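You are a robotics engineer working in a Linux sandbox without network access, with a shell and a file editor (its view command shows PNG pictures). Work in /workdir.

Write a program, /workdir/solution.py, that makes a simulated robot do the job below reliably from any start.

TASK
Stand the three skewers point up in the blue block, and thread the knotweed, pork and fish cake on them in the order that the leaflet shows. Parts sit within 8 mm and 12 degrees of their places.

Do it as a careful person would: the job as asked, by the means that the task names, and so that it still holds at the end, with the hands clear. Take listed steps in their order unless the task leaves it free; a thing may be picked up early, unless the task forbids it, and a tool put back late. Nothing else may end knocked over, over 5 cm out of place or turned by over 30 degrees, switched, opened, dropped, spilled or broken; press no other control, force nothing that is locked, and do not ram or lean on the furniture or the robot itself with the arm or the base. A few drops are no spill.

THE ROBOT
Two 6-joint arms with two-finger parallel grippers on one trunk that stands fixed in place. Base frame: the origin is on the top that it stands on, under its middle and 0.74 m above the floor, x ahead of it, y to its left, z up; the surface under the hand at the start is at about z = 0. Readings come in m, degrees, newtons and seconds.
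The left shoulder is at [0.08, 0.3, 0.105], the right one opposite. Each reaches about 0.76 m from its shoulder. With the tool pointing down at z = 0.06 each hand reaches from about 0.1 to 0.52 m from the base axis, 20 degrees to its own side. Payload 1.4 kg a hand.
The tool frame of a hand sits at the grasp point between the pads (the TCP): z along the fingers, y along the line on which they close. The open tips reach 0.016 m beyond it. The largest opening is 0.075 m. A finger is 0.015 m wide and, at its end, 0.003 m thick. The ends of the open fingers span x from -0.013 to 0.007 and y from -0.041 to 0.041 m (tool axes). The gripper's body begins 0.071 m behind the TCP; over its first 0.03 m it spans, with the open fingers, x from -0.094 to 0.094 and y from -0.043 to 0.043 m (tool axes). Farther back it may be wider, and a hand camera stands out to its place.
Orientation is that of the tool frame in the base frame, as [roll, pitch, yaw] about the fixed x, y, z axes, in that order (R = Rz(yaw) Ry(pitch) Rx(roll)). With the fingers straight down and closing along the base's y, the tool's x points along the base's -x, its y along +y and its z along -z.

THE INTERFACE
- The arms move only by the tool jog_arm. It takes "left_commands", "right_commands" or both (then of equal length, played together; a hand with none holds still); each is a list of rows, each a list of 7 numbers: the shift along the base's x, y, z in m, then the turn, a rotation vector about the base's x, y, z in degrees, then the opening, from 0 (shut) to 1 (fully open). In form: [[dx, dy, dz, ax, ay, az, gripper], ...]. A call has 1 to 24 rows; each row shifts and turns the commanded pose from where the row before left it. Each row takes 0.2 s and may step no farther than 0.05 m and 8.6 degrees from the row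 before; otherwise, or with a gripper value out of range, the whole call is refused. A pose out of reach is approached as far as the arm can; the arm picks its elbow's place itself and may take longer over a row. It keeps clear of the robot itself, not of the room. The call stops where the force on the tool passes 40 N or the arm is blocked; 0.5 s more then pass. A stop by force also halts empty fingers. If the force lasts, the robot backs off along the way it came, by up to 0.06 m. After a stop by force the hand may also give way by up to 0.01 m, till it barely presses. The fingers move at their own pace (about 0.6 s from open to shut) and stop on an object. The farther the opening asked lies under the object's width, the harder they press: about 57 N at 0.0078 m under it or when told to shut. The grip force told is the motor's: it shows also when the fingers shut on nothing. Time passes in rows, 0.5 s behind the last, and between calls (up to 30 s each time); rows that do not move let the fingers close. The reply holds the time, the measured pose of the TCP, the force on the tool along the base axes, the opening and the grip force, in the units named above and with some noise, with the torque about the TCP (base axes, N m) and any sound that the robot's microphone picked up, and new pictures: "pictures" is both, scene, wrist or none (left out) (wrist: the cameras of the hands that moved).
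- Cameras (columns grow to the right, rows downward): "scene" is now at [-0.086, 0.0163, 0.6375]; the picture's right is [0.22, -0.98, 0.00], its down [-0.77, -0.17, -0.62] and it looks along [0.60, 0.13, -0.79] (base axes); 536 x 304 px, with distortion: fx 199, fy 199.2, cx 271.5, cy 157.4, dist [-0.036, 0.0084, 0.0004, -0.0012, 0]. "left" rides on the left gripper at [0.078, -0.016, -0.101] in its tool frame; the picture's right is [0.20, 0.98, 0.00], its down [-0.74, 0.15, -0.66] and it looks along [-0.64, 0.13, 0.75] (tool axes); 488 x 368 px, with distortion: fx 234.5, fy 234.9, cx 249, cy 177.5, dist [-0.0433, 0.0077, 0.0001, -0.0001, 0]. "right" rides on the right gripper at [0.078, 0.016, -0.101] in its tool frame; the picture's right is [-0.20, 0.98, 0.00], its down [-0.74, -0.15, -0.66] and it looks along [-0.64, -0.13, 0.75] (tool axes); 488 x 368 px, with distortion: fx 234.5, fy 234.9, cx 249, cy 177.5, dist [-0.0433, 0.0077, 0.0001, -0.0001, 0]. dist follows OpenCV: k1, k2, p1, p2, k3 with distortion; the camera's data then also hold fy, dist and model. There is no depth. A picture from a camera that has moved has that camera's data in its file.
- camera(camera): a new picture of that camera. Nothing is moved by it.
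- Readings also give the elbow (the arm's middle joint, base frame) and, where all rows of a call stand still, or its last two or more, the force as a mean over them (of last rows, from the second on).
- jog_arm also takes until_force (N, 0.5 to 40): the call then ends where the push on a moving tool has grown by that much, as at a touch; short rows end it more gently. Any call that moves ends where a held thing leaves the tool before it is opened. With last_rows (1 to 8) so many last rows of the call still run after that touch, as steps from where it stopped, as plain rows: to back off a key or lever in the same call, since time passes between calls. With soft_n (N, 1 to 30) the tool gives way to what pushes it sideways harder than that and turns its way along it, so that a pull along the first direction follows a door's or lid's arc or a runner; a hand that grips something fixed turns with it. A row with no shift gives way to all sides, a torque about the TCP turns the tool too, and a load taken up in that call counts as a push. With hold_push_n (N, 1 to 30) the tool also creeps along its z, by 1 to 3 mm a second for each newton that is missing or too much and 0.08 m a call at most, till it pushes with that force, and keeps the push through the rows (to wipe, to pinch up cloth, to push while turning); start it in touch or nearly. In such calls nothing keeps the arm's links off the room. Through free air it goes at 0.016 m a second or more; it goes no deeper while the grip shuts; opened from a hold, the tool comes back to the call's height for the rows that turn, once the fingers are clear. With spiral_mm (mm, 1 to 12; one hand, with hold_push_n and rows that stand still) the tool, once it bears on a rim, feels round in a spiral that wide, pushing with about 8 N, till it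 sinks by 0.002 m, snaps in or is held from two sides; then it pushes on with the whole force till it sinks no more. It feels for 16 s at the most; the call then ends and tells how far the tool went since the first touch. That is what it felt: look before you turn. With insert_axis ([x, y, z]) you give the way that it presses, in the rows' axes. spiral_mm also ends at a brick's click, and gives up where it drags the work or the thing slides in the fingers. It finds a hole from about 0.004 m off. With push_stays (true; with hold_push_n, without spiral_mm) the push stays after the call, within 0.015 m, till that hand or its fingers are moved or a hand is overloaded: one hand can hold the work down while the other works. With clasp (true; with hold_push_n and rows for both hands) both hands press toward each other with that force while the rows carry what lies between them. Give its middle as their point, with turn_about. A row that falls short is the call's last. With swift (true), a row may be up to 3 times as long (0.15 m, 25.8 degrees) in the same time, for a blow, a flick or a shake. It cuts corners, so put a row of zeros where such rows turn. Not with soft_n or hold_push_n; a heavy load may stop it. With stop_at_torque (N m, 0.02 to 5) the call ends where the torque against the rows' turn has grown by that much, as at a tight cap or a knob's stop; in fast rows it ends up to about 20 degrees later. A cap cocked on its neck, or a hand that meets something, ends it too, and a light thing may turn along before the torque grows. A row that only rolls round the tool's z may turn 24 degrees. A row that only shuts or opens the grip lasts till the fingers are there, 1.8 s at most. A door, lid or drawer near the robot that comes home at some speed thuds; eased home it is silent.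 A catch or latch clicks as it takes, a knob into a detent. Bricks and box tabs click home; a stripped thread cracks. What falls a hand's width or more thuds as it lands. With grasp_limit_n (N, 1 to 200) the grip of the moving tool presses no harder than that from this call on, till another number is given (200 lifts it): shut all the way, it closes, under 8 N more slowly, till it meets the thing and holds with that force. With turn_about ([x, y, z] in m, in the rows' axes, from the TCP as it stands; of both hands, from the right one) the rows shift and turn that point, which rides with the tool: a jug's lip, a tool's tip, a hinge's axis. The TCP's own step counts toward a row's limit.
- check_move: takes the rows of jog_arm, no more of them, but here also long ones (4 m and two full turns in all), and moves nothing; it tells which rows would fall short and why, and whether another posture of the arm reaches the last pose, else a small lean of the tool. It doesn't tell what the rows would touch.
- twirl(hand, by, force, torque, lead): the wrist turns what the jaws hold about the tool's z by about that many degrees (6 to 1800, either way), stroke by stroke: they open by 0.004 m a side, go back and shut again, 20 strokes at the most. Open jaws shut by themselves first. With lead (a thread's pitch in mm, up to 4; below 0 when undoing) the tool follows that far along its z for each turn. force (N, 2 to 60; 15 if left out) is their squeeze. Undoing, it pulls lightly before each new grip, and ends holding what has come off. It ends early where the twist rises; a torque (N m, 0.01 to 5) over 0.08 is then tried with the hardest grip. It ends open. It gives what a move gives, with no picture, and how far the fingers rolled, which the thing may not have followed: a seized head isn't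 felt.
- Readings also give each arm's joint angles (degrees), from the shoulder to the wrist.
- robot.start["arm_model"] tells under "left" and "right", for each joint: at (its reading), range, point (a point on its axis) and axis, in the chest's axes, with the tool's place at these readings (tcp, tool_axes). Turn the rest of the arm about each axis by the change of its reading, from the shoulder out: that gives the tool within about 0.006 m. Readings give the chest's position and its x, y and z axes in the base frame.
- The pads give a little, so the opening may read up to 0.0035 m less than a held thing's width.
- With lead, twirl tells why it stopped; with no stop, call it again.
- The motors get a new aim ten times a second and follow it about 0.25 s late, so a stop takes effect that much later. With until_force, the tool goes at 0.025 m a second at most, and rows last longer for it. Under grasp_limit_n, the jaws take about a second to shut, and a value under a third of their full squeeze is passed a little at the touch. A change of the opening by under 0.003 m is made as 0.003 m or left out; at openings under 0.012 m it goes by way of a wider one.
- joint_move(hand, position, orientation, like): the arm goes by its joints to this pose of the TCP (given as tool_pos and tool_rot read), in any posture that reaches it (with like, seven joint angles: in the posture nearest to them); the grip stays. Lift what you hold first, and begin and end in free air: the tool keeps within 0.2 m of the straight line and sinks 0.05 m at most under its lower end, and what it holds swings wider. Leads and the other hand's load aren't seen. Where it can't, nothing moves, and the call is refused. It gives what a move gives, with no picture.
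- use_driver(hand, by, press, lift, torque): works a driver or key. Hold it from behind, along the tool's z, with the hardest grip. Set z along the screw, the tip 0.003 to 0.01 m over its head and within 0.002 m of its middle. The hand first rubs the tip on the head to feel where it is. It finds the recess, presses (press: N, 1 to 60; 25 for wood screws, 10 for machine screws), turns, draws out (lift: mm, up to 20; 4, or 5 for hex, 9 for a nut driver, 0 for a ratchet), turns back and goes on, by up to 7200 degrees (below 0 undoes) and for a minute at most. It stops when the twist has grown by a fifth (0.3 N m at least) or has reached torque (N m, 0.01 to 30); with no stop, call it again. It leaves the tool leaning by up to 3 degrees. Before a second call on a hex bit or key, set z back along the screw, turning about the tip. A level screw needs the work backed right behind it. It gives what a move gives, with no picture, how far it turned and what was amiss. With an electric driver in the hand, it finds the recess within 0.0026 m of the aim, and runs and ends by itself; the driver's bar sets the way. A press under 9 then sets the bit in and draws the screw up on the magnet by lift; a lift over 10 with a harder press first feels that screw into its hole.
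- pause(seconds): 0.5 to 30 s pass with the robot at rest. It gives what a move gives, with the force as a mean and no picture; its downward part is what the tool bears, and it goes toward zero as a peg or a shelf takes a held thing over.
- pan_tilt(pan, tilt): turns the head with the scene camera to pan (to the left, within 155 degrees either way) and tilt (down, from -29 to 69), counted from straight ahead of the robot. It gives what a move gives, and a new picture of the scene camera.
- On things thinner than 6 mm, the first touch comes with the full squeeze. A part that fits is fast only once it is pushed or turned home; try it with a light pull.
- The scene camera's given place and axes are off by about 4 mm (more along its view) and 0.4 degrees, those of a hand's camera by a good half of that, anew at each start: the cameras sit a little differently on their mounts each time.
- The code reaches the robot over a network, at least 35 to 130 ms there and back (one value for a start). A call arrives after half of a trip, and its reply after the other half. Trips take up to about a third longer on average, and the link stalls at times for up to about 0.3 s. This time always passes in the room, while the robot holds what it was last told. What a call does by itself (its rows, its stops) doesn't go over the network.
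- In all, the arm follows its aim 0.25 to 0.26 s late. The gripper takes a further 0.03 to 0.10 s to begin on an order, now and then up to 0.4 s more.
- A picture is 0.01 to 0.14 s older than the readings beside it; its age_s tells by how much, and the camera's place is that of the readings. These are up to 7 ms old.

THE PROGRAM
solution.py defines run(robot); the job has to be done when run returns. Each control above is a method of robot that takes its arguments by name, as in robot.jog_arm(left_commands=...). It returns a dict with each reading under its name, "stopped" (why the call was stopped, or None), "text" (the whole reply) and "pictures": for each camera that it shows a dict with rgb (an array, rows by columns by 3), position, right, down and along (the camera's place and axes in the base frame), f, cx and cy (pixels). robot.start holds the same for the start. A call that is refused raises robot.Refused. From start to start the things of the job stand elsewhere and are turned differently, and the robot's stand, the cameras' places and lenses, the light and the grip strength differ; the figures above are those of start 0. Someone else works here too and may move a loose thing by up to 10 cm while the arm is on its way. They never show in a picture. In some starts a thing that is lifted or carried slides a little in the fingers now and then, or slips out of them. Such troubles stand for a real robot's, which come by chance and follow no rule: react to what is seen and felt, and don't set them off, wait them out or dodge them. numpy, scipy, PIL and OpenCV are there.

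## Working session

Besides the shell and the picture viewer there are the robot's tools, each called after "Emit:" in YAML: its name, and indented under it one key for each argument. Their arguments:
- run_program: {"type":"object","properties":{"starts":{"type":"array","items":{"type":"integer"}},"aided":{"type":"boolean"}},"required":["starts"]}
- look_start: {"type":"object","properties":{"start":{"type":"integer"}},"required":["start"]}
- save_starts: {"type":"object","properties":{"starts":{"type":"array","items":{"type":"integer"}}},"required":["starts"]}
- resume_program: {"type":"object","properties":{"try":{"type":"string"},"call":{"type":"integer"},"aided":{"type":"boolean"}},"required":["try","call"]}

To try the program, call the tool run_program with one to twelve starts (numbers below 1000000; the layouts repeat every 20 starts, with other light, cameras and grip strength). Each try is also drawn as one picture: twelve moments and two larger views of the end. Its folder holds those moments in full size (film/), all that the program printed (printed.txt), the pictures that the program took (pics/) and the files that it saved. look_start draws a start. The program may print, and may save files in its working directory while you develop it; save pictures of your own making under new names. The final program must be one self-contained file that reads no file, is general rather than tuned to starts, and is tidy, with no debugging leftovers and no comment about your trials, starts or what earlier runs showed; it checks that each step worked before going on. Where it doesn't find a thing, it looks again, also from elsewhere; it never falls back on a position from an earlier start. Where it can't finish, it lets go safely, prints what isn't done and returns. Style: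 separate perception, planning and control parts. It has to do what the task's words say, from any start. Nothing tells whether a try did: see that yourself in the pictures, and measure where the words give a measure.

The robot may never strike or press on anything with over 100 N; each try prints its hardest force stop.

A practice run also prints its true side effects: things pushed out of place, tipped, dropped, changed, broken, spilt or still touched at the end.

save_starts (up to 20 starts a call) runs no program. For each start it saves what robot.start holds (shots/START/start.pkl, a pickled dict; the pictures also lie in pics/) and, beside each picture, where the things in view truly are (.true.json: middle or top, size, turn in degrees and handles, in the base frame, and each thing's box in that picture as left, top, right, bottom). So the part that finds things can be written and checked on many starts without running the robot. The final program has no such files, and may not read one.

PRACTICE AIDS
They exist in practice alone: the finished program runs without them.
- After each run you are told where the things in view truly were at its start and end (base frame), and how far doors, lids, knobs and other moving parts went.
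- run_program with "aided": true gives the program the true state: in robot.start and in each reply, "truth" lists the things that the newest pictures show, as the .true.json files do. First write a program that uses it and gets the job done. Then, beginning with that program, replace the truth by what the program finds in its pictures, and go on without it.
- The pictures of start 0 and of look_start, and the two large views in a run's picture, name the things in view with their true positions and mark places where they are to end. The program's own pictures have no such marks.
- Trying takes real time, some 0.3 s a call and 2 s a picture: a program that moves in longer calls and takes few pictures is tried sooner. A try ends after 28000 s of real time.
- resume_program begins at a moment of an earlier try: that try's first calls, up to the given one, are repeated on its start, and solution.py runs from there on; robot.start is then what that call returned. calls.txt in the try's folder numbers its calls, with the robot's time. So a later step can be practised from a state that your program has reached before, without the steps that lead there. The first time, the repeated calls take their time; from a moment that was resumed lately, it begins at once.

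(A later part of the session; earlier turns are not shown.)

```bash
cd /workdir; cat dev/src/20_world.py dev/src/30_plan.py
```

```text
HEAP_KINDS = ("knotweed", "pork")
GOOD_MATCH = 0.42


@dataclass(eq=False)
class Thing:
    """A skewer or a ring, with its pose on what carries it: the table, a box or a hand."""
    kind: str
    on: str
    local: np.ndarray

    def extent(self):
        """The two ends of its axis in its own frame, and a radius that holds it."""
        if self.kind == "skewer":
            return np.outer([0, SKEWER_LENGTH + 0.003], UP), 0.0035
        radius, height = RING_SIZE[self.kind]
        return np.outer([-height / 2, height / 2], UP), radius


@dataclass(eq=False)
class Stack:
    """A slot of the block: what the leaflet wants on it, and what is there."""
    wanted: list
    skewer: Thing = None
    rings: list = field(default_factory=list)

    def top(self):
        """How far up the skewer, from its foot, the next ring will rest."""
        return (BOX_SIZE["block"][2] - SLOT_FLOOR["block"]
                + sum(RING_SIZE[ring.kind][1] for ring in self.rings))


class World:
    """What is known of the table, kept up to date from pictures."""

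    def __init__(self, hands):
        self.hands = hands
        self.survey = Survey({side: hand.model for side, hand in hands.items()})
        self.card, self.trays, self.things, self.stacks = None, {}, [], []

    def other(self, hand):
        return self.hands[SIDES[1 - SIDES.index(hand.side)]]

    def carrier(self, name):
        if name in SIDES:
            return self.hands[name].pose
        return self.survey.pose(name) if name in BOXES else np.eye(4)

    def pose(self, thing):
        return self.carrier(thing.on) @ thing.local

    def put(self, thing, on, pose):
        thing.on, thing.local = on, inverse(self.carrier(on)) @ pose

    def held(self, hand):
        return next((thing for thing in self.things if thing.on == hand.side), None)

    def loose(self, *kinds):
        return [t for t in self.things if t.kind in kinds and t.on in ("table", "holder")]

    def thing_spheres(self, without=()):
        """The leaflet, the boxes and the rings, as far as they hide what is behind them."""
        width, height = CARD_SIZE
        found = [carried(self.card @ CARD_FACE, filled((-width / 2, -0.01, -0.03), (width / 2, height, 0), 0.016))]
        for kind, (x, y, z) in BOX_SIZE.items():
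            found.append(carried(self.carrier(kind), filled((-x / 2, -y / 2, 0), (x / 2, y / 2, z), 0.012)))
        for thing in self.things:
            if thing.kind != "skewer" and thing.on not in without:
                ends, radius = thing.extent()
                found.append(rod(*apply(self.pose(thing), ends / 4), radius, 2))
        return np.vstack(found)

    def robot_spheres(self, without=None):
        found = []
        for hand in self.hands.values():
            if hand is not without:
                tool, points, _ = hand.model.forward(hand.q, hand.play)
                found += [carried(tool, hand_spheres(hand.side, round(hand.opening, 3))), link_spheres(points)]
        return np.vstack(found)

    def spheres(self, without=None):
        return np.vstack([self.robot_spheres(without), self.thing_spheres()])

    def picture(self, camera, data):
        hand = self.hands.get(camera)
        picture = Picture(camera, data, hand and (hand.q, hand.play, hand.reading))
        picture.pose = self.survey.predict(picture)[0]
        picture.hide_behind(self.robot_spheres())
        return picture

    def track(self, picture):
        """Takes a picture into the survey; gives the boxes that are not where they were."""
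        picture.hide_behind(self.spheres())
        fits = self.survey.add(picture)
        picture.hide_behind(self.spheres())
        return [kind for kind, match in fits.items() if match < 0.25]

    def find_box(self, picture, kind):
        """Looks all over the table for a box; tells whether it had moved."""
        place, match = find_on_table(picture, BOXES[kind], np.arange(0, np.pi, 10 * DEG))
        if match < 0.25:
            raise Setback(f"the {kind} is not in sight")
        known = self.survey.state[Survey.PART[kind]]
        place[2] = known[2] + wrap(place[2] - known[2], np.pi)
        moved = length((place - known) * [1, 1, 0.1]) > 0.008
        self.survey.loosen(kind, Survey.UNKNOWN_PLACE * (0.5 if moved else 0.2), place if moved else None)
        return moved

    def find_card(self, picture):
        place, match = find_on_table(picture, BLUE_PRINT, DEG * np.arange(-32, 33, 4))
        if match < 0.15:
            raise Setback("the leaflet is not in sight")
        if self.card is None or length(place[:2] - self.card[:2, 3]) > 0.015:
            self.card = on_table(*place)

    def read_card(self, picture):
        """Betters the leaflet's place from a near picture, and reads it."""
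        picture.hide_behind(self.robot_spheres())
        place = np.r_[self.card[:2, 3], heading(self.card[:3, 0])]
        place, match = refine_place([picture], BLUE_PRINT, place, [0.012, 0.012, 3 * DEG], (8, 6, 4, 3, 2, 1.5, 1.5))
        if match > 0.2:
            self.card = on_table(*place)
        return read_leaflet(picture, self.card)

    def still_needed(self, kind):
        placed = sum(thing.kind == kind and thing.on in ("block", *SIDES) for thing in self.things)
        return sum(stack.wanted.count(kind) for stack in self.stacks) - placed

    def note_rings(self, picture):
        """Brings the loose rings up to date with a picture; tells whether any had moved."""
        known = self.loose(*RING_SIZE)
        picture.hide_behind(self.spheres())
        found = [entry for entry in find_rings(picture, RING_SIZE) if entry[0] > GOOD_MATCH]
        changed = False
        for ring in known:
            same = [entry for entry in found
                    if entry[1] == ring.kind and length((entry[2] - ring.local)[:3, 3]) < 0.008]
            if same:
                ring.local = same[0][2]
                found = [entry for entry in found if entry is not same[0]]
            elif SOLIDS[ring.kind].contrast(picture, ring.local[None], 1.5)[1] > 0.9:
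                self.things.remove(ring)
                changed = True
        for _, kind, pose in found:
            if len(self.loose(kind)) < self.still_needed(kind):
                self.things.append(Thing(kind, "table", pose))
                changed = True
        return changed

    def note_standing(self, pictures, skewer):
        """Betters how a skewer leans in its slot; gives the match."""
        pose = self.pose(skewer)
        low = next((stack.top() for stack in self.stacks if stack.skewer is skewer), 0.03)
        pivot = frame(origin=apply(pose, 0.015 * UP))
        pose, match = fit(pictures, Skewer(low + 0.002), pose, pivot, [1.3 * DEG, 1.3 * DEG, 0, 0.0004, 0.0004, 0.0007])
        if match > 0.25:
            self.put(skewer, skewer.on, pose)
        return match

    def note_held(self, pictures, hand):
        """Betters how a thing sits in the fingers, where it may have slid; gives the match."""
        thing, tool = self.held(hand), hand.pose
        doubt = np.array([0.7 * DEG, 2 * DEG, 2 * DEG, 0.002, 0.0007, 0.002])
        if thing.kind != "skewer":
            doubt[1] *= 2
        solid, pivot = SOLIDS[thing.kind], tool @ frame(origin=PAD)
        pose, match = fit(pictures, solid, self.pose(thing), pivot, doubt)
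        if match < 0.55:
            slid, _ = fit(pictures, solid, self.pose(thing), pivot, doubt * [2, 4, 2, 3, 1.5, 4], (5, 4, 3, 3, 2, 2))
            slid, slid_match = fit(pictures, solid, slid, pivot, doubt)
            if slid_match > match + 0.03:
                pose, match = slid, slid_match
        if match > 0.3:
            self.put(thing, hand.side, pose)
        return match

    def ring_match(self, pictures, stack, kind):
        """The pose and match of a ring of a kind, if one rests on top of a stack."""
        pose = self.pose(stack.skewer) @ frame(origin=UP * (stack.top() + RING_SIZE[kind][1] / 2))
        return fit(pictures, SOLIDS[kind], pose, pose, [DEG, DEG, 0, 0.0015, 0.0015, 0.001], (2, 1.5, 1, 1))
# =========================================================================================
# Planning
# =========================================================================================

SKEWER_OPENING = 0.026
RING_RELEASE = 0.01
RING_LIFT = 0.045


@dataclass
class Obstacle:
    """A prism about its pose's origin: half sizes, widened in x and y by a rounding."""
    pose: np.ndarray
    half: np.ndarray
    rounding: float = 0.0

    def distance(self, points):
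        local = abs((points - self.pose[:3, 3]) @ self.pose[:3, :3]) - self.half
        x, y, z = np.moveaxis(local, -1, 0)
        flat = np.hypot(np.maximum(x, 0), np.maximum(y, 0)) + np.minimum(np.maximum(x, y), 0)
        flat -= self.rounding
        return np.hypot(np.maximum(flat, 0), np.maximum(z, 0)) + np.minimum(np.maximum(flat, z), 0)


def cuboid(pose, low, high):
    low, high = np.array(low, float), np.array(high, float)
    return Obstacle(pose @ frame(origin=(low + high) / 2), (high - low) / 2)


def cylinder(start, end, radius):
    start, end = np.array(start, float), np.array(end, float)
    return Obstacle(along(end - start, (start + end) / 2), UP * length(end - start) / 2, radius)


def arm_obstacles(hand, posture, opening):
    """An arm in a posture, for the other one to keep clear of."""
    tool, points, _ = hand.model.forward(posture)
    tips, roots = opening / 2 + 0.012, max(opening / 2 + 0.028, 0.05)
    bones = (points[1:3], link_spheres(points)[[4, 10], :3], points[3:5])
    return [cuboid(tool, (-0.04, -tips, -0.02), (0.008, tips, 0.018)),
            cuboid(tool, (-0.1, -roots, -0.12), (0.008, roots, -0.02)),
            cuboid(tool, (0, -0.04, -0.13), (0.105, 0.04, -0.085)),
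            cylinder(*apply(tool, [(-0.044, 0, -0.1), (-0.044, 0, -0.21)]), 0.04),
            *(cylinder(a + 0.04 * unit(a - b), b + 0.04 * unit(b - a), 0.05) for a, b in bones)]


def fixed_obstacles(world):
    """The table, the head's post, the bounds of the working area and all large things."""
    room, card = np.eye(4), world.card
    trays = list(world.trays.values())
    left, right = (max([0.49] + [way * tray[1, 3] + 0.25 for tray in trays]) for way in (1, -1))
    top = 0 if len(trays) == len(HEAP_KINDS) else 0.028
    found = [cuboid(room, (-1, -1, -1), (1, 1, top)), cylinder((0, 0, 0), (0, 0, 0.7), 0.055),
             cuboid(room, (-1, left, 0), (1, 1, 1)), cuboid(room, (-1, -1, 0), (1, -right, 1)),
             cuboid(room, (card[0, 3] + 0.22, -1, 0), (1, 1, 1)),
             cuboid(card @ CARD_FACE, (-CARD_SIZE[0] / 2 - 0.005, 0, -0.04),
                    (CARD_SIZE[0] / 2 + 0.005, CARD_SIZE[1], 0.006))]
    for kind, (x, y, z) in BOX_SIZE.items():
        found.append(cuboid(world.carrier(kind), (-x / 2, -y / 2, 0), (x / 2, y / 2, z)))
    for tray, quarter in itertools.product(trays, range(4)):
        x, y = np.roll(TRAY_SIZE[:2], quarter) / 2
        found.append(cuboid(tray @ on_table(0, 0, quarter * np.pi / 2), (x - 0.01, -y, 0),
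                            (x, y, TRAY_SIZE[2])))
    return found


def obstacles(world, skip=()):
    """All but the robot and what it holds."""
    found = fixed_obstacles(world)
    for thing in world.things:
        if thing.on not in SIDES and thing not in skip:
            ends, radius = thing.extent()
            found.append(cylinder(*apply(world.pose(thing), ends), radius))
    return found


class Space:
    """The free space of one arm, with its fingers at an opening and perhaps a load in them."""

    FAR = 0.05
    REACH = np.array([0.4, 0.4, 0.35, 0.2, 0.18, 0.1])

    def __init__(self, hand, obstacles, opening, load=None):
        self.model, self.obstacles = hand.model, obstacles
        self.spheres = hand_spheres(hand.side, round(opening, 3))
        if load is not None:
            self.spheres = np.vstack([self.spheres, load])

    def clearance(self, postures):
        """The least gap to any obstacle for each posture; below 0 where it is out of reach."""
        gaps = np.where(self.model.room(postures) > 3 * DEG, self.FAR, -1.0)
        usable = np.flatnonzero(gaps > 0)
        tool, points, _ = self.model.forward(postures[usable])
        for spheres in (carried(tool, self.spheres), link_spheres(points)):
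            low = (spheres[..., :3] - spheres[..., 3:]).min(1, initial=9)
            high = (spheres[..., :3] + spheres[..., 3:]).max(1, initial=-9)
            for thing in self.obstacles:
                extent = abs(thing.pose[:3, :3]) @ (thing.half + [thing.rounding, thing.rounding, 0])
                apart = np.maximum(low - thing.pose[:3, 3], thing.pose[:3, 3] - high) - extent
                near = length(np.maximum(apart, 0)) < gaps[usable]
                near &= gaps[usable] > -0.005
                if near.any():
                    found = (thing.distance(spheres[near, :, :3]) - spheres[near, :, 3]).min(1)
                    gaps[usable[near]] = np.minimum(gaps[usable[near]], found)
        return gaps

    def gaps(self, poses):
        return self.clearance(self.model.backward(poses))

    def gaps_above(self, poses, heights):
        """The least gap for each pose, raised by each of the heights in turn."""
        least = np.full(len(poses), self.FAR)
        for height in heights:
            open_ = least > 0
            least[open_] = np.minimum(least[open_], self.gaps(shifted(poses[open_], UP * height)))
        return least

    @classmethod
    def span(cls, a, b):
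        return length((a - b) * cls.REACH)

    def route(self, start, goal, margin):
        """A short chain of postures from start to goal that keeps a margin, less near its ends."""
        ends = np.array([start, goal])
        tight = self.clearance(ends) - 0.003

        def free(postures):
            near_ends = (tight + 0.12 * self.span(postures[:, None], ends)).min(1)
            return self.clearance(postures) >= np.minimum(margin, near_ends)

        def passable(a, b):
            shares = np.linspace(0, 1, int(self.span(a, b) / 0.012) + 2)[1:, None]
            return all(free(a + (b - a) * shares[i::3]).all() for i in (1, 0, 2))

        if passable(start, goal):
            return ends
        random = np.random.default_rng(0)
        shares = np.clip(random.uniform(-0.3, 1.3, (700, 1)), 0, 1)
        scatter = random.standard_normal((700, 6)) * random.uniform(0.015, 0.13, (700, 1))
        nodes = start + (goal - start) * shares + scatter / np.maximum(self.REACH, 0.25)
        nodes = np.vstack([ends, nodes[free(nodes)][:200]])
        spans = self.span(nodes[:, None], nodes)
        queue, parents = [(0.0, 0.0, 0, 0)], {}
        for _ in range(4000):
            if not queue or 1 in parents:
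                break
            _, cost, node, parent = heapq.heappop(queue)
            if node not in parents and (node == 0 or passable(nodes[parent], nodes[node])):
                parents[node] = parent
                for other in set(range(len(nodes))) - set(parents):
                    further = cost + spans[node, other] + 0.02
                    heapq.heappush(queue, (further + 1.5 * spans[other, 1], further, other, node))
        if 1 not in parents:
            raise Setback("there is no free way for the arm")
        chain = [1]
        while chain[-1]:
            chain.append(parents[chain[-1]])
        return nodes[chain[::-1]]


def transit_space(world, hand, extra=()):
    """The space in which an arm travels: with its load, and with the other arm where it is."""
    other, held, load = world.other(hand), world.held(hand), None
    if held:
        ends, radius = held.extent()
        load = rod(*apply(held.local, ends), radius, int(length(ends[1] - ends[0]) / 0.008) + 1)
    around = obstacles(world) + arm_obstacles(other, other.q, other.opening) + list(extra)
    return Space(hand, around, max(hand.opening, hand.jaws), load)


def strain(hand, poses):
    """A small cost for postures near the joints' limits or far from the present one."""
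    postures = np.nan_to_num(hand.model.backward(poses))
    return 0.006 * ramp(-hand.model.room(postures), -20 * DEG, 0) + 0.004 * Space.span(postures, hand.q)


def rest_pose(world, hand):
    """A pose high over the arm's own side, clear of the middle of the table."""
    way = OUTWARD[hand.side]
    x, y, z, azimuth = grid([0.24, 0.28], [0.31, 0.35, 0.39], [0.21, 0.25, 0.29], DEG * np.arange(0, 31, 10))
    poses = tool_pose(np.c_[x, way * y, z], way * azimuth, 15 * DEG + 3.5 * (z - 0.19))
    return poses[(transit_space(world, hand).gaps(poses) + 0.03 * y - 0.02 * z).argmax()]


def viewpoints(world, hand, target, distances, margin, gazes=(0.3,), extra=()):
    """Free tool poses that show a point to the hand's camera; also the camera's places.

    A gaze is the angle from the tool's z, toward the fingers, at which the point is seen.
    """
    outward = heading(target - hand.model.chain.points[0])
    azimuth, tilt, roll, distance, gaze = grid(
        outward + DEG * np.arange(-90, 91, 15), DEG * np.arange(-10, 61, 10),
        DEG * np.arange(-60, 61, 30), distances, gazes)
    poses = tool_pose(target, azimuth, tilt, roll)
    seen_at = hand.lens[:3, 3] + distance[:, None] * np.c_[-np.sin(gaze), 0 * gaze, np.cos(gaze)]
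    poses = shifted(poses, -np.einsum("kij,kj->ki", poses[:, :3, :3], seen_at))
    poses = poses[transit_space(world, hand, extra).gaps(poses) >= margin]
    if not len(poses):
        raise Setback("there is no free place to look from")
    return poses, apply(poses, hand.lens[:3, 3])


def share_in_sight(eyes, points, spheres):
    """For each eye, the share of the points that no sphere hides."""
    shares = np.zeros(len(eyes))
    for point in points:
        offsets, rays = spheres[:, :3] - point, unit(eyes - point)
        ahead = rays @ offsets.T
        cut = (offsets ** 2).sum(1) - ahead ** 2 < spheres[:, 3] ** 2
        shares += ~(cut & (ahead > spheres[:, 3]) & (ahead < length(eyes - point)[:, None])).any(1)
    return shares / len(points)


def plan_view(world, hand, points, distance, direction, tried=()):
    """A pose that shows some points, along a direction if it can, unlike the tried eyes."""
    target = np.mean(points, 0)
    poses, eyes = viewpoints(world, hand, target, distance * np.array([0.85, 1, 1.2]), 0.025)
    rating = unit(target - eyes) @ unit(direction) - abs(length(target - eyes) / distance - 1)
    rating += share_in_sight(eyes, points, world.spheres(hand)) - 20 * strain(hand, poses)
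    for eye in tried:
        rating -= ramp(-length(eyes - eye), -0.12, 0)
    return poses[rating.argmax()]


def plan_watch(world, hand, worker_poses, points):
    """A pose from which one hand's camera sees the other's work from the side."""
    worker = world.other(hand)
    postures, opening = worker.model.backward(worker_poses), worker.opening + 0.02
    extra = [part for q in postures for part in arm_obstacles(worker, q, opening)]
    target = np.mean(points, 0)
    poses, eyes = viewpoints(world, hand, target, [0.18, 0.22, 0.27], 0.022, (0.35, 0.55), extra)
    hiding = np.vstack([carried(worker_poses[0], hand_spheres(worker.side, round(worker.opening, 3))),
                        world.thing_spheres(SIDES)])
    sight = unit(target - eyes)
    own = unit((target - apply(worker_poses[0], worker.lens[:3, 3])) * [1, 1, 0])
    across = abs(np.cross(unit(sight * [1, 1, 0]), own)[:, 2])
    rating = 2 * share_in_sight(eyes, points, hiding) + 1.5 * np.minimum(across, 0.85)
    rating -= 3 * length(target - eyes) + 1.5 * abs(sight[:, 2] + 0.5) + 50 * strain(hand, poses)
    return poses[rating.argmax()]


@dataclass
class Pick:
    """How to take a thing: the tool's pose in its frame, the opening and the height to come from."""
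    rating: float
    hand: "Hand"
    thing: Thing
    grasp: np.ndarray
    opening: float
    lift: float


def best_of(options, complaint):
    options = [option for option in options if option.rating > -0.5]
    if not options:
        raise Setback(complaint)
    return max(options, key=lambda option: option.rating)


def slot_poses(world, box, index, height):
    """The two poses that a skewer can have in or over a slot, with its foot at a height."""
    quarter = np.pi / 2 * (box == "holder")
    spots = on_table((index - 1) * SLOT_PITCH[box], 0, quarter + np.array([0, np.pi]))
    return shifted(world.carrier(box) @ spots, UP * height)


def planting_gaps(world, hand, skewer, box, index, grasps):
    """For each grasp and each of a slot's two poses, the least gap on the way in and out."""
    poses = (slot_poses(world, box, index, SLOT_FLOOR[box]) @ grasps[:, None]).reshape(-1, 4, 4)
    around = obstacles(world, [skewer])
    gaps = [Space(hand, around, opening).gaps_above(poses, heights)
            for opening, heights in ((SKEWER_OPENING, (0, 0.075)), (0.004, (0, 0.03)))]
    return np.minimum(*gaps).reshape(-1, 2), strain(hand, poses).reshape(-1, 2)


def plan_skewer_pick(world, slots):
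    """The best way to take a skewer from the holder so that it can go into one of the slots."""
    azimuth, tilt, depth = grid(DEG * np.arange(0, 360, 15), DEG * np.arange(5, 46, 10), [0.025, 0.04])
    grasps = tool_pose(np.outer(SKEWER_LENGTH - depth, UP), azimuth, tilt) @ frame(origin=-PAD * [1, 0, 0])
    options = []
    for hand in world.hands.values():
        gaps, strains = zip(*(planting_gaps(world, hand, None, "block", i, grasps) for i in slots))
        putting = np.where(np.array(gaps) > 0.004, np.minimum(gaps, 0.015) - strains, -1).max((0, 2))
        for skewer in world.loose("skewer"):
            poses, around = world.pose(skewer) @ grasps, obstacles(world, [skewer])
            gaps = np.minimum(Space(hand, around, SKEWER_OPENING).gaps_above(poses, (0, 0.07)),
                              Space(hand, around, 0.004).gaps_above(poses, (0, 0.03)))
            rating = np.where(gaps > 0.004, np.minimum(gaps, 0.015) - strain(hand, poses), -1)
            rating += putting + 0.1 * depth - 0.005 * abs(tilt - 15 * DEG)
            best = rating.argmax()
            options.append(Pick(rating[best], hand, skewer, grasps[best], SKEWER_OPENING, depth[best] + 0.035))
    return best_of(options, "no skewer can be taken for a free slot")


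def plan_planting(world, hand, skewer, box, slots):
    """The slot for a held skewer, and which of its two poses to use."""
    gaps, strains = np.concatenate(
        [planting_gaps(world, hand, skewer, box, i, inverse(skewer.local)[None]) for i in slots], 1)
    if gaps.max() < 0.002:
        raise Setback("the skewer cannot go into a slot as it is held")
    slot, way = np.unravel_index((np.minimum(gaps, 0.012) - strains).argmax(), gaps.shape)
    return slots[slot], way


@dataclass
class Threading:
    """Tool poses that hold a ring just over a skewer's point and as far down it as is free."""
    rating: float
    over: np.ndarray
    down: np.ndarray


def plan_threading(world, hand, stack, kind, grasp):
    radius, height = RING_SIZE[kind]
    skewer = world.pose(stack.skewer)
    levels = np.linspace(SKEWER_LENGTH + height / 2 + 0.01, stack.top() + height / 2 + 0.002, 20)
    now = inverse(skewer) @ hand.pose @ inverse(grasp)
    spin, flip = grid(heading(now[:3, 0]) + DEG * np.arange(0, 360, 12), [0, np.pi])
    poses = skewer @ on_table(0, 0, spin) @ frame(turn(np.outer(flip, [1, 0, 0]))) @ grasp
    space = Space(hand, obstacles(world), 2 * radius + RING_RELEASE)
    poses = poses[space.gaps_above(shifted(poses, skewer[:3, 2] * levels[0]), (0, 0.015)) > 0.006]
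    if not len(poses):
        return Threading(-1, None, None)
    ways = shifted(poses[:, None], np.outer(levels, skewer[:3, 2]))
    gaps = np.minimum.accumulate(space.gaps(ways.reshape(-1, 4, 4)).reshape(len(poses), -1), 1)
    reached = (gaps > 0.004).sum(1) - 1
    rating = -0.15 * (levels[reached] - levels[-1]) - strain(hand, ways[:, 0])
    rating += 0.5 * np.minimum(gaps[np.arange(len(poses)), reached // 2], 0.01)
    rating -= levels[reached] > max(SKEWER_LENGTH - height, levels[-1] + 0.01)
    best = rating.argmax()
    return Threading(rating[best], ways[best, 0], ways[best, reached[best]])


def ring_grasps(pose):
    """For each way of holding a ring that stands or lies, the tool poses that give it."""
    standing = abs(pose[2, 2]) > 0.7
    azimuths = DEG * np.arange(0, 360, 10) if standing else heading(pose[:3, 2]) + np.array([0, np.pi])
    grip = pose[:3, 3] + UP * (0.004 if standing else 0.002)
    for tilt in (10, 20, 30) if standing else (-25, -15, -5, 5):
        yield (standing, tilt), tool_pose(grip, azimuths, tilt * DEG) @ frame(origin=-PAD)


def plan_ring_pick(world, stack, kind):
    """The best way to take a ring of a kind so that it can be threaded on a stack."""
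    options, threadings = [], {}
    for hand, ring in itertools.product(world.hands.values(), world.loose(kind)):
        pose = world.pose(ring)
        around = obstacles(world, [ring])[1:] + [cuboid(np.eye(4), (-1, -1, -1), (1, 1, -0.004))]
        for (style, poses), slack in itertools.product(ring_grasps(pose), (0.012, 0.007)):
            opening = 2 * RING_SIZE[kind][0] + slack
            gaps = Space(hand, around, opening).gaps_above(poses, (0, 0.015, RING_LIFT))
            rating = np.where(gaps > 0, np.minimum(gaps, 0.005) + slack / 3 - strain(hand, poses), -1)
            grasp = inverse(pose) @ poses[rating.argmax()]
            if rating.max() > -0.5:
                if (hand, style) not in threadings:
                    threadings[hand, style] = plan_threading(world, hand, stack, kind, grasp).rating
                total = rating.max() + threadings[hand, style] + 0.01 * style[0]
                options.append(Pick(total, hand, ring, grasp, opening, RING_LIFT))
    return best_of(options, f"no {kind} can be taken for its skewer")
```

```bash
cd /workdir; cat dev/src/40_hand.py dev/src/50_job.py; cat dev/wrap.py
```

```text
# =========================================================================================
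# Control
# =========================================================================================

class Link:
    """The robot's calls, and the latest of each reading."""

    def __init__(self, robot):
        self.robot, self.readings = robot, dict(robot.start)

    def call(self, name, **arguments):
        try:
            reply = getattr(self.robot, name)(**arguments)
        except self.robot.Refused as refusal:
            raise Setback(f"the robot refused a call: {refusal}") from refusal
        self.readings.update(reply)
        return reply


class Hand:
    """Moves one arm. Poses given to it are true ones, as far as its model knows them."""

    def __init__(self, link, side):
        self.link, self.side = link, side
        self.model = ArmModel(Chain(link.readings["arm_model"][side], link.readings["chest position"]))
        self.lens = inverse(self.reading) @ Picture(side, link.readings["pictures"][side]).given
        self.jaws, self.play, self.resting = FULL_OPENING, np.zeros(6), False

    def read(self, name):
        return self.link.readings[f"{self.side}_{name}"]

    @property
    def reading(self):
        rotation = Rotation.from_euler("xyz", self.read("tool_rot"), degrees=True)
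        return frame(rotation.as_matrix(), self.read("tool_pos"))

    @property
    def q(self):
        """The joint angles, from the tool's pose where that agrees: it is read more finely."""
        coarse = np.radians(self.read("joint angles"))[Chain.JOINTS]
        fine = self.model.chain.backward(self.reading)
        return fine if abs(fine - coarse).max() < 3 * DEG else coarse

    @property
    def pose(self):
        return self.model.forward(self.q, self.play)[0]

    @property
    def opening(self):
        return self.read("opening")

    def send(self, twists, passed=(), **options):
        """Plays rows of twists; gives why the arm stopped early, or None."""
        start, stopped = self.q, None
        rows = [[*map(float, twist[3:]), *map(float, np.degrees(twist[:3])),
                 float(np.clip(self.jaws / FULL_OPENING, 0, 1))] for twist in twists]
        while rows and not stopped:
            stopped = self.link.call("jog_arm", **{f"{self.side}_commands": rows[:24]}, **options)["stopped"]
            rows = rows[24:]
        end = self.q
        self.play = np.clip(self.play + (end - start) / (0.1 * DEG), -1, 1)
        for posture in passed:
            self.play = np.where(abs(end - posture) > 0.6 * DEG, np.sign(end - posture), self.play)
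        return stopped

    def follow(self, postures, pace, **options):
        """Moves on through postures, by about pace metres a row, easing off toward the end."""
        self.resting = False
        postures = np.vstack([self.q, postures])
        dense = np.vstack([np.linspace(a, b, int(abs(b - a).max() / (2 * DEG)) + 2)
                           for a, b in zip(postures, postures[1:])])
        poses = self.model.chain.forward(dense)[0]
        twists = np.array([twist_between(a, b) for a, b in zip(poses, poses[1:])])
        effort = np.r_[0, np.cumsum(np.maximum(length(twists[:, 3:]), 0.22 * length(twists[:, :3])))]
        steps = np.r_[np.ones(int(effort[-1] / pace)), 0.7, 0.3]
        marks = np.r_[0, np.cumsum(steps)] / steps.sum() * effort[-1]
        passed = np.stack([np.interp(marks, effort, angles) for angles in dense.T], -1)
        poses = self.model.chain.forward(passed)[0]
        return self.send([twist_between(a, b) for a, b in zip(poses, poses[1:])], passed, **options)

    def slide(self, goal, pace=0.01, **options):
        """Moves straight to a pose; gives why the arm stopped early, or None."""
        postures = self.model.backward(straight(self.pose, goal, 0.01)[1:], self.play)
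        if not np.isfinite(postures).all():
            raise Setback("a pose is out of the arm's reach")
        return self.follow(postures, pace, **options)

    def settle(self, goal, point=(0, 0, 0), within=0.0007, tries=4):
        """Corrects the arm until a point, in tool axes, is where the goal pose has it."""
        for _ in range(tries):
            if length(apply(goal, point) - apply(self.pose, point)) < within:
                break
            self.slide(goal)

    def set_jaws(self, opening, **options):
        self.jaws = opening
        return self.send(np.zeros((2, 6)), **options)

    def feel_for_hole(self):
        self.send(np.zeros((4, 6)), hold_push_n=5, spiral_mm=4, insert_axis=[0, 0, -1])

    def expect_free(self, stopped):
        if stopped:
            raise Setback(f"the {self.side} arm was {stopped}")
class Job:
    """The steps of the job. Each checks its result and raises Setback if that is wrong."""

    ATTEMPTS = 5
    RING_GRIP, SKEWER_GRIP = 4, 200

    def __init__(self, robot):
        self.link = Link(robot)
        self.hands = {side: Hand(self.link, side) for side in SIDES}
        self.world = World(self.hands)
        self.calibrated = False

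    # Looking and travelling

    def shoot(self, camera):
        return self.world.picture(camera, self.link.call("camera", camera=camera)["pictures"][camera])

    def look(self, hand):
        picture = self.shoot(hand.side)
        missing = self.world.track(picture)
        if self.calibrated:
            self.world.survey.settle()
            if missing:
                raise Setback(f"the {missing[0]} is not where it was")
        return picture

    def travel(self, hand, pose, margin=0.025):
        try:
            route = transit_space(self.world, hand).route(hand.q, hand.model.backward(pose), margin)
        except Setback:
            other = self.world.other(hand)
            if other.resting:
                raise
            self.rest(other)
            route = transit_space(self.world, hand).route(hand.q, hand.model.backward(pose), margin)
        hand.expect_free(hand.follow(route[1:], 0.025))

    def make_way(self, hand, poses):
        """Sends the other arm to its side if it is near where this one is to go."""
        other = self.world.other(hand)
        near = Space(hand, arm_obstacles(other, other.q, other.opening), FULL_OPENING).gaps(poses)
        if near.min() < 0.03:
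            self.rest(other)

    def rest(self, hand):
        if not hand.resting:
            space = transit_space(self.world, hand)
            route = space.route(hand.q, hand.model.backward(rest_pose(self.world, hand)), 0.035)
            hand.expect_free(hand.follow(route[1:], 0.025))
            hand.resting = True

    def open_to_look(self, hand):
        """Opens an empty hand wide, so that its camera sees between the fingers."""
        if not self.world.held(hand) and hand.jaws < FULL_OPENING:
            hand.set_jaws(FULL_OPENING)

    def view(self, hand, points, distance, direction, tried=()):
        self.open_to_look(hand)
        self.travel(hand, plan_view(self.world, hand, points, distance, direction, tried))
        return self.look(hand)

    # Taking stock

    def overview(self):
        """Finds the large things with the head's camera; gives its picture and the moved boxes."""
        for pan, tilt in ((0, 55), (15, 50), (-15, 60)):
            picture = self.world.picture("scene", self.link.call("pan_tilt", pan=pan, tilt=tilt)["pictures"]["scene"])
            try:
                self.world.find_card(picture)
                moved = [kind for kind in BOXES if self.world.find_box(picture, kind)]
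            except Setback as setback:
                complaint = setback
            else:
                self.world.track(picture)
                return picture, moved
        raise complaint

    def calibrate(self, hand, count):
        """Looks at block and holder from postures that differ much, to learn the arm's errors."""
        used = []
        for i in range(count):
            target = (2 * self.world.carrier("block") + self.world.carrier("holder"))[:3, 3] / 3 + 0.03 * UP
            margin = 0.048 if i < 2 else 0.032
            poses, _ = viewpoints(self.world, hand, target, [0.2, 0.25, 0.3], margin)
            postures = hand.model.backward(poses)
            novelty = [length((postures - q) * [2, 1, 1, 1, 1.5, 0.7]) for q in used]
            best = (np.min(novelty, 0) if used else -Space.span(postures, hand.q)).argmax()
            used.append(postures[best])
            self.travel(hand, poses[best], margin - 0.005)
            self.look(hand)
        self.rest(hand)

    def read_order(self):
        world, tried = self.world, []
        for side in ("right", "left") * 2:
            hand = self.hands[side]
            self.rest(world.other(hand))
            face = (world.card @ CARD_FACE)[:3, 2]
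            picture = self.view(hand, drawn_rings(world.card), 0.25, -face, tried)
            order = world.read_card(picture)
            if order:
                towards_left = world.carrier("block")[1, 0] > 0
                world.stacks = [Stack(wanted) for wanted in (order[::-1] if towards_left else order)]
                return
            tried.append(picture.eye)
        raise Setback("the leaflet could not be read")

    def scan_tray(self, name, middle):
        """Finds the rings round a point, and the tray that they are in."""
        world, hand = self.world, self.hands["left" if middle[1] > 0 else "right"]
        pictures = []
        for shift in (0.03, -0.03):
            points = middle + np.c_[circle(0.05, 6), np.zeros(6)] + (shift, 0, 0)
            pictures.append(self.view(hand, points, 0.27, (0.25, 0, -1)))
            world.note_rings(pictures[-1])
            near = [t.local[:3, 3] for t in world.loose(*RING_SIZE) if length(t.local[:3, 3] - middle) < 0.13]
            middle = np.mean(near, 0) if len(near) > 2 else middle
        world.trays[name] = find_tray(pictures, middle)

    def set_out(self):
        """Finds everything, learns the arms' errors and reads the leaflet."""
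        world = self.world
        self.overview()
        world.things = [Thing("skewer", "holder", on_table(k * SLOT_PITCH["holder"], 0, np.pi / 2)
                              @ frame(origin=UP * SLOT_FLOOR["holder"])) for k in (-1, 0, 1)]
        for hand in self.hands.values():
            self.rest(hand)
        scene, _ = self.overview()
        for hand in self.hands.values():
            self.calibrate(hand, 6)
        self.calibrated = True
        self.read_order()
        for kind in HEAP_KINDS:
            self.scan_tray(kind, find_heap(scene, kind))
        for hand in self.hands.values():
            self.rest(hand)

    def take_stock(self):
        """After a setback: draws the arms back and finds again what may have moved."""
        world = self.world
        for hand in self.hands.values():
            self.check_grip(hand)
        for hand in sorted(self.hands.values(), key=lambda hand: -hand.pose[2, 3]):
            self.rest(hand)
        scene, moved = self.overview()
        for hand in self.hands.values():
            self.open_to_look(hand)
            if not world.held(hand):
                self.calibrate(hand, 1 + len(moved))
        for kind in HEAP_KINDS:
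            self.scan_tray(kind, world.trays[kind][:3, 3])

    # Taking and carrying

    def check_grip(self, hand):
        """Tells whether the hand still holds its thing, and forgets a thing that is gone."""
        thing = self.world.held(hand)
        if thing:
            width = 2 * (SKEWER_RADIUS if thing.kind == "skewer" else RING_SIZE[thing.kind][0])
            if max(width - 0.004, 0.001) < hand.opening < width + 0.003:
                return True
            self.world.things.remove(thing)
        return False

    def insist_on_grip(self, hand):
        if not self.check_grip(hand):
            raise Setback("the fingers have lost their load")

    def approach(self, pick):
        """Brings the open hand over a thing and looks at it."""
        hand = pick.hand
        goal = self.world.pose(pick.thing) @ pick.grasp
        self.make_way(hand, np.array([goal, shifted(goal, UP * pick.lift)]))
        hand.set_jaws(pick.opening)
        self.travel(hand, shifted(goal, UP * pick.lift))
        return self.look(hand)

    def grasp(self, pick, goal, force):
        hand, thing = pick.hand, pick.thing
        pose = self.world.pose(thing)
        hand.settle(shifted(goal, UP * (pick.lift - 0.012)))
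        hand.expect_free(hand.slide(goal, 0.008))
        hand.settle(goal, PAD, 0.001, 2)
        hand.set_jaws(0, grasp_limit_n=force)
        self.world.put(thing, hand.side, pose)
        thing.local[1, 3] -= apply(thing.local, inverse(thing.local)[2, 3] * UP)[1]
        if not self.check_grip(hand):
            hand.set_jaws(pick.opening)
        hand.slide(shifted(hand.pose, UP * pick.lift), 0.006)
        self.insist_on_grip(hand)

    def post_watcher(self, hand, poses, points):
        """Places the other hand so that its camera sees this one's work; gives it, or None."""
        other = self.world.other(hand)
        try:
            self.open_to_look(other)
            pose = plan_watch(self.world, other, poses, points)
        except Setback:
            self.rest(other)
            return None
        self.travel(other, pose)
        return other

    def look_at_work(self, hand, watcher):
        pictures = [self.look(eye) for eye in (hand, watcher) if eye]
        self.insist_on_grip(hand)
        if self.world.note_held(pictures, hand) < 0.3:
            raise Setback(f"the {self.world.held(hand).kind} is not to be seen in the fingers")
        return pictures

    def holding(self):
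        return next((hand for hand in self.hands.values() if self.world.held(hand)), None)

    # The skewers

    def fetch_skewer(self, slots):
        pick = plan_skewer_pick(self.world, slots)
        picture = self.approach(pick)
        if self.world.note_standing([picture], pick.thing) < 0.25:
            raise Setback("a skewer is not where it was")
        self.grasp(pick, self.world.pose(pick.thing) @ pick.grasp, self.SKEWER_GRIP)
        return pick.hand

    def plant(self, hand, box, slots):
        """Stands the held skewer in one of a box's slots; gives that slot."""
        world, skewer, top = self.world, self.world.held(hand), BOX_SIZE[box][2]
        slot, way = plan_planting(world, hand, skewer, box, slots)

        def tool_at(height):
            return slot_poses(world, box, slot, height)[way] @ inverse(skewer.local)

        def foot():
            return apply(inverse(slot_poses(world, box, slot, top)[way]), world.pose(skewer)[:3, 3])

        points = apply(slot_poses(world, box, slot, top)[way], np.outer([0, 0.015, 0.03, 0.06], UP))
        watcher = self.post_watcher(hand, np.array([tool_at(top + 0.015), tool_at(top - 0.03)]), points)
        self.travel(hand, tool_at(top + 0.025))
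        hand.slide(tool_at(top + 0.012))
        for _ in range(4):
            for height in (0.006, 0.004, 0.004, 0.004):
                self.look_at_work(hand, watcher)
                if length(foot()[:2]) < 0.0006 and foot()[2] < 0.006:
                    break
                hand.settle(tool_at(top + height), skewer.local[:3, 3], 0.0004)
            hand.slide(tool_at(top - 0.007), 0.002)
            self.look_at_work(hand, watcher)
            if foot()[2] > -0.002:
                hand.feel_for_hole()
                self.look_at_work(hand, watcher)
            if foot()[2] < -0.002:
                break
            hand.slide(shifted(hand.pose, 0.015 * UP))
        else:
            raise Setback("the skewer does not find its slot")
        for _ in range(3):
            hand.slide(tool_at(SLOT_FLOOR[box] - 0.003), 0.004)
            self.look_at_work(hand, watcher)
            if foot()[2] < SLOT_FLOOR[box] - top + 0.004:
                break
        else:
            raise Setback("the skewer does not go down its slot")
        hand.set_jaws(SKEWER_OPENING)
        world.put(skewer, box, slot_poses(world, box, slot, SLOT_FLOOR[box])[way])
        world.survey.loosen(box, [0.0005, 0.0005, 0.3 * DEG])
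        hand.slide(shifted(hand.pose, UP * (SKEWER_LENGTH + 0.045 - hand.pose[2, 3])))
        if world.note_standing([self.look(eye) for eye in (hand, watcher) if eye], skewer) < 0.25:
            world.things.remove(skewer)
            raise Setback("the skewer does not stand in its slot")
        return slot

    def stand_skewer(self):
        stacks = self.world.stacks
        slots = [i for i, stack in enumerate(stacks) if not stack.skewer]
        hand = self.holding() or self.fetch_skewer(slots)
        skewer = self.world.held(hand)
        stacks[self.plant(hand, "block", slots)].skewer = skewer

    # The rings

    def fetch_ring(self, stack, kind):
        world = self.world
        for _ in range(4):
            pick = plan_ring_pick(world, stack, kind)
            before = world.pose(pick.thing)
            goal = before @ pick.grasp
            if not world.note_rings(self.approach(pick)):
                after = world.pose(pick.thing)
                swing = 0 if abs(after[2, 2]) > 0.7 else wrap(heading(after[:3, 2]) - heading(before[:3, 2]), np.pi)
                goal = nudged(before, np.r_[swing * UP, (after - before)[:3, 3]]) @ pick.grasp
                self.grasp(pick, goal, self.RING_GRIP)
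                return pick.hand
        raise Setback("the rings keep changing places")

    def thread_ring(self, stack):
        world, kind = self.world, stack.wanted[len(stack.rings)]
        hand = self.holding() or self.fetch_ring(stack, kind)
        ring = world.held(hand)

        def plan():
            return best_of([plan_threading(world, hand, stack, kind, inverse(ring.local))],
                           f"the {kind} cannot be threaded as it is held")

        way = plan()
        centre = apply(way.over @ ring.local, np.zeros(3))
        points = np.vstack([centre + np.c_[circle(RING_SIZE[kind][0], 6), np.full(6, -0.008)],
                            apply(world.pose(stack.skewer), np.outer([0.125, 0.135, 0.145, 0.15], UP))])
        watcher = self.post_watcher(hand, np.array([way.over, way.down]), points)
        self.travel(hand, shifted(way.over, 0.012 * UP))
        hand.slide(way.over)
        for _ in range(5):
            if world.note_standing(self.look_at_work(hand, watcher), stack.skewer) < 0.25:
                raise Setback("the skewer is not to be seen")
            way = plan()
            error = twist_between(world.pose(ring), way.over @ ring.local)
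            if length(error[3:5]) < 0.0015 and length(error[:3]) < 4 * DEG:
                break
            if length(error[:3]) > 15 * DEG:
                self.travel(hand, shifted(way.over, 0.012 * UP))
            hand.settle(way.over, ring.local[:3, 3])
        else:
            raise Setback(f"the {kind} does not come to rest over the point")
        hand.slide(way.down, 0.004)
        self.look_at_work(hand, watcher)
        place = apply(inverse(world.pose(stack.skewer)), world.pose(ring)[:3, 3])
        if length(place[:2]) > 0.007 or place[2] > SKEWER_LENGTH - 0.005:
            hand.slide(way.over, 0.006)
            raise Setback(f"the {kind} has missed the point")
        hand.set_jaws(hand.opening + RING_RELEASE)
        world.things.remove(ring)
        hand.slide(shifted(way.over, 0.012 * UP), 0.008)
        pose, match = world.ring_match([self.look(eye) for eye in (hand, watcher) if eye], stack, kind)
        if match < 0.3:
            raise Setback(f"the {kind} is not on its stack")
        world.things.append(ring)
        world.put(ring, "block", pose)
        stack.rings.append(ring)

    # The whole job

    def attempt(self, step, *arguments):
        for attempt in range(self.ATTEMPTS):
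            try:
                if attempt and self.world.stacks:
                    self.take_stock()
                return step(*arguments)
            except Setback as setback:
                print(f"Setback: {setback}.")
                complaint = setback
        raise complaint

    def carry_out(self):
        self.attempt(self.set_out)
        for _ in self.world.stacks:
            self.attempt(self.stand_skewer)
        for _, stack in itertools.product(range(LAYERS), self.world.stacks):
            self.attempt(self.thread_ring, stack)
        for hand in self.hands.values():
            self.rest(hand)


def run(robot):
    job = Job(robot)
    try:
        job.carry_out()
        print("Done.")
    except Setback as setback:
        print(f"Not done: {setback}.")
"""Development wrapper: logs calls, fits and steps."""
import sys,pickle,time,traceback,os,gzip
sys.path.insert(0,'/workdir/dev')
import sol
from sol import *
np.set_printoptions(precision=1,suppress=True,linewidth=200)
class Rec:
    def __init__(s,robot): s.robot=robot;s.start=robot.start;s.Refused=robot.Refused;s.log=[];s.t=0
    def __getattr__(s,n):
        def f(**a):
            t=time.time();r=getattr(s.robot,n)(**a);s.t+=time.time()-t;s.log.append((n,a,r))
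            if r.get('stopped'): note('STOP',r['stopped'])
            return r
        return f
F=None;REC=None;JOB=None;FITS=[]
def note(*a):
    print(f'[{len(REC.log)}]',*a,file=F,flush=True)
def mm(T): return np.r_[T[:3,3]*1000]
def hook(cls,name,after=None,before=None):
    old=getattr(cls,name,None)
    if old is None: return
    def f(*a,**k):
        if before: before(*a,**k)
        r=old(*a,**k)
        if after: after(r,*a,**k)
        return r
    setattr(cls,name,f)
def keep(tag,pics,solid,pose,m):
    FITS.append((len(REC.log),tag,[(p.camera,np.clip(p.rgb,0,255).astype(np.uint8),p.pose,p.focus,p.centre,p.cover.astype(np.float16)) for p in pics],solid,pose,m))
def tl(T): return 'tilt %.0f az %.0f'%(np.degrees(np.arccos(-T[2,2])),np.degrees(heading(-T[:3,0])))
def held_after(m,w,pics,hand):
    t=w.held(hand);P=w.pose(t);B=inverse(w.carrier('block'))@P;keep('held',pics,t.kind,P,m)
    note('  held',t.kind,'m %.2f'%m,'tool',mm(t.local),'ang %.1f'%np.degrees(np.arctan2(t.local[0,2],-t.local[2,2])),'block',mm(B),'lean',np.degrees(B[:2,2]),'spin %.1f'%np.degrees(wrap(heading(B[:3,0]),np.pi)) if t.kind=='skewer' else '','F',hand.read('wrist_force'),'op',hand.opening)
def standing_after(m,w,pics,sk):
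    keep('stand',pics,'skewer',w.pose(sk),m);note('  stand m %.2f'%m,'tip',apply(sk.local,[0,0,.15])*1000)
def install():
    hook(World,'note_held',held_after);hook(World,'note_standing',standing_after)
    hook(World,'ring_match',lambda r,w,pics,st,k:(keep('stack',pics,k,*r),note('  stack',k,'m %.2f'%r[1],mm(inverse(w.carrier('block'))@r[0]))))
    hook(World,'note_rings',lambda r,w,p:note('  rings changed' if r else '  rings same',*[f'{t.kind[0]}{"S" if abs(t.local[2,2])>.7 else "L"}{t.local[0,3]*1000:.0f},{t.local[1,3]*1000:.0f}' for t in w.loose(*RING_SIZE)]))
    hook(World,'read_card',lambda r,w,p:note('card',r and [''.join(k[0] for k in s) for s in r]))
    hook(Survey,'add',lambda r,s,p:(min(r.values(),default=1)<.4 or p not in s.sights) and note('  track',p.camera,{k:round(float(v),2) for k,v in r.items()},p in s.sights))
    hook(Job,'approach',before=lambda j,p:note('PICK',p.hand.side,p.thing.kind,mm(j.world.pose(p.thing)),tl(j.world.pose(p.thing)@p.grasp),'rating %.4f'%p.rating,'open',round(p.opening,3)))
    hook(Job,'grasp',lambda r,j,p,*a:note('  grasped',p.hand.opening,p.hand.read('grasp_force')))
    hook(Job,'post_watcher',lambda r,j,h,poses,pts:note('  watcher',r and mm(r.pose),r and tl(r.pose),'worker',tl(poses[0]),'down to %.0f'%(poses[1][2,3]*1000)))
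    hook(Job,'take_stock',before=lambda j:note('TAKE STOCK'))
    hook(Hand,'feel_for_hole',before=lambda h:note('  SPIRAL'))
    hook(Job,'__init__',lambda r,j,robot:globals().update(JOB=j))
    def pr(*a): note('PRINT',*a);print(f'[{len(REC.log)}]',*a)
    sol.print=pr
def run(robot):
    global F,REC
    F=open('notes.txt','w');REC=Rec(robot);install();t=time.time();c=time.process_time()
    try: sol.run(REC)
    except Exception: traceback.print_exc(file=F);print(traceback.format_exc()[-700:])
    finally:
        print('wall %.0f sim %.0f cpu %.0f calls %d pics %d'%(time.time()-t,REC.t,time.process_time()-c,len(REC.log),sum(len(r.get('pictures',())) for _,_,r in REC.log)))
        pickle.dump((REC.start,REC.log),open('log.pkl','wb'));pickle.dump(FITS,open('fits.pkl','wb'));F.close()
```

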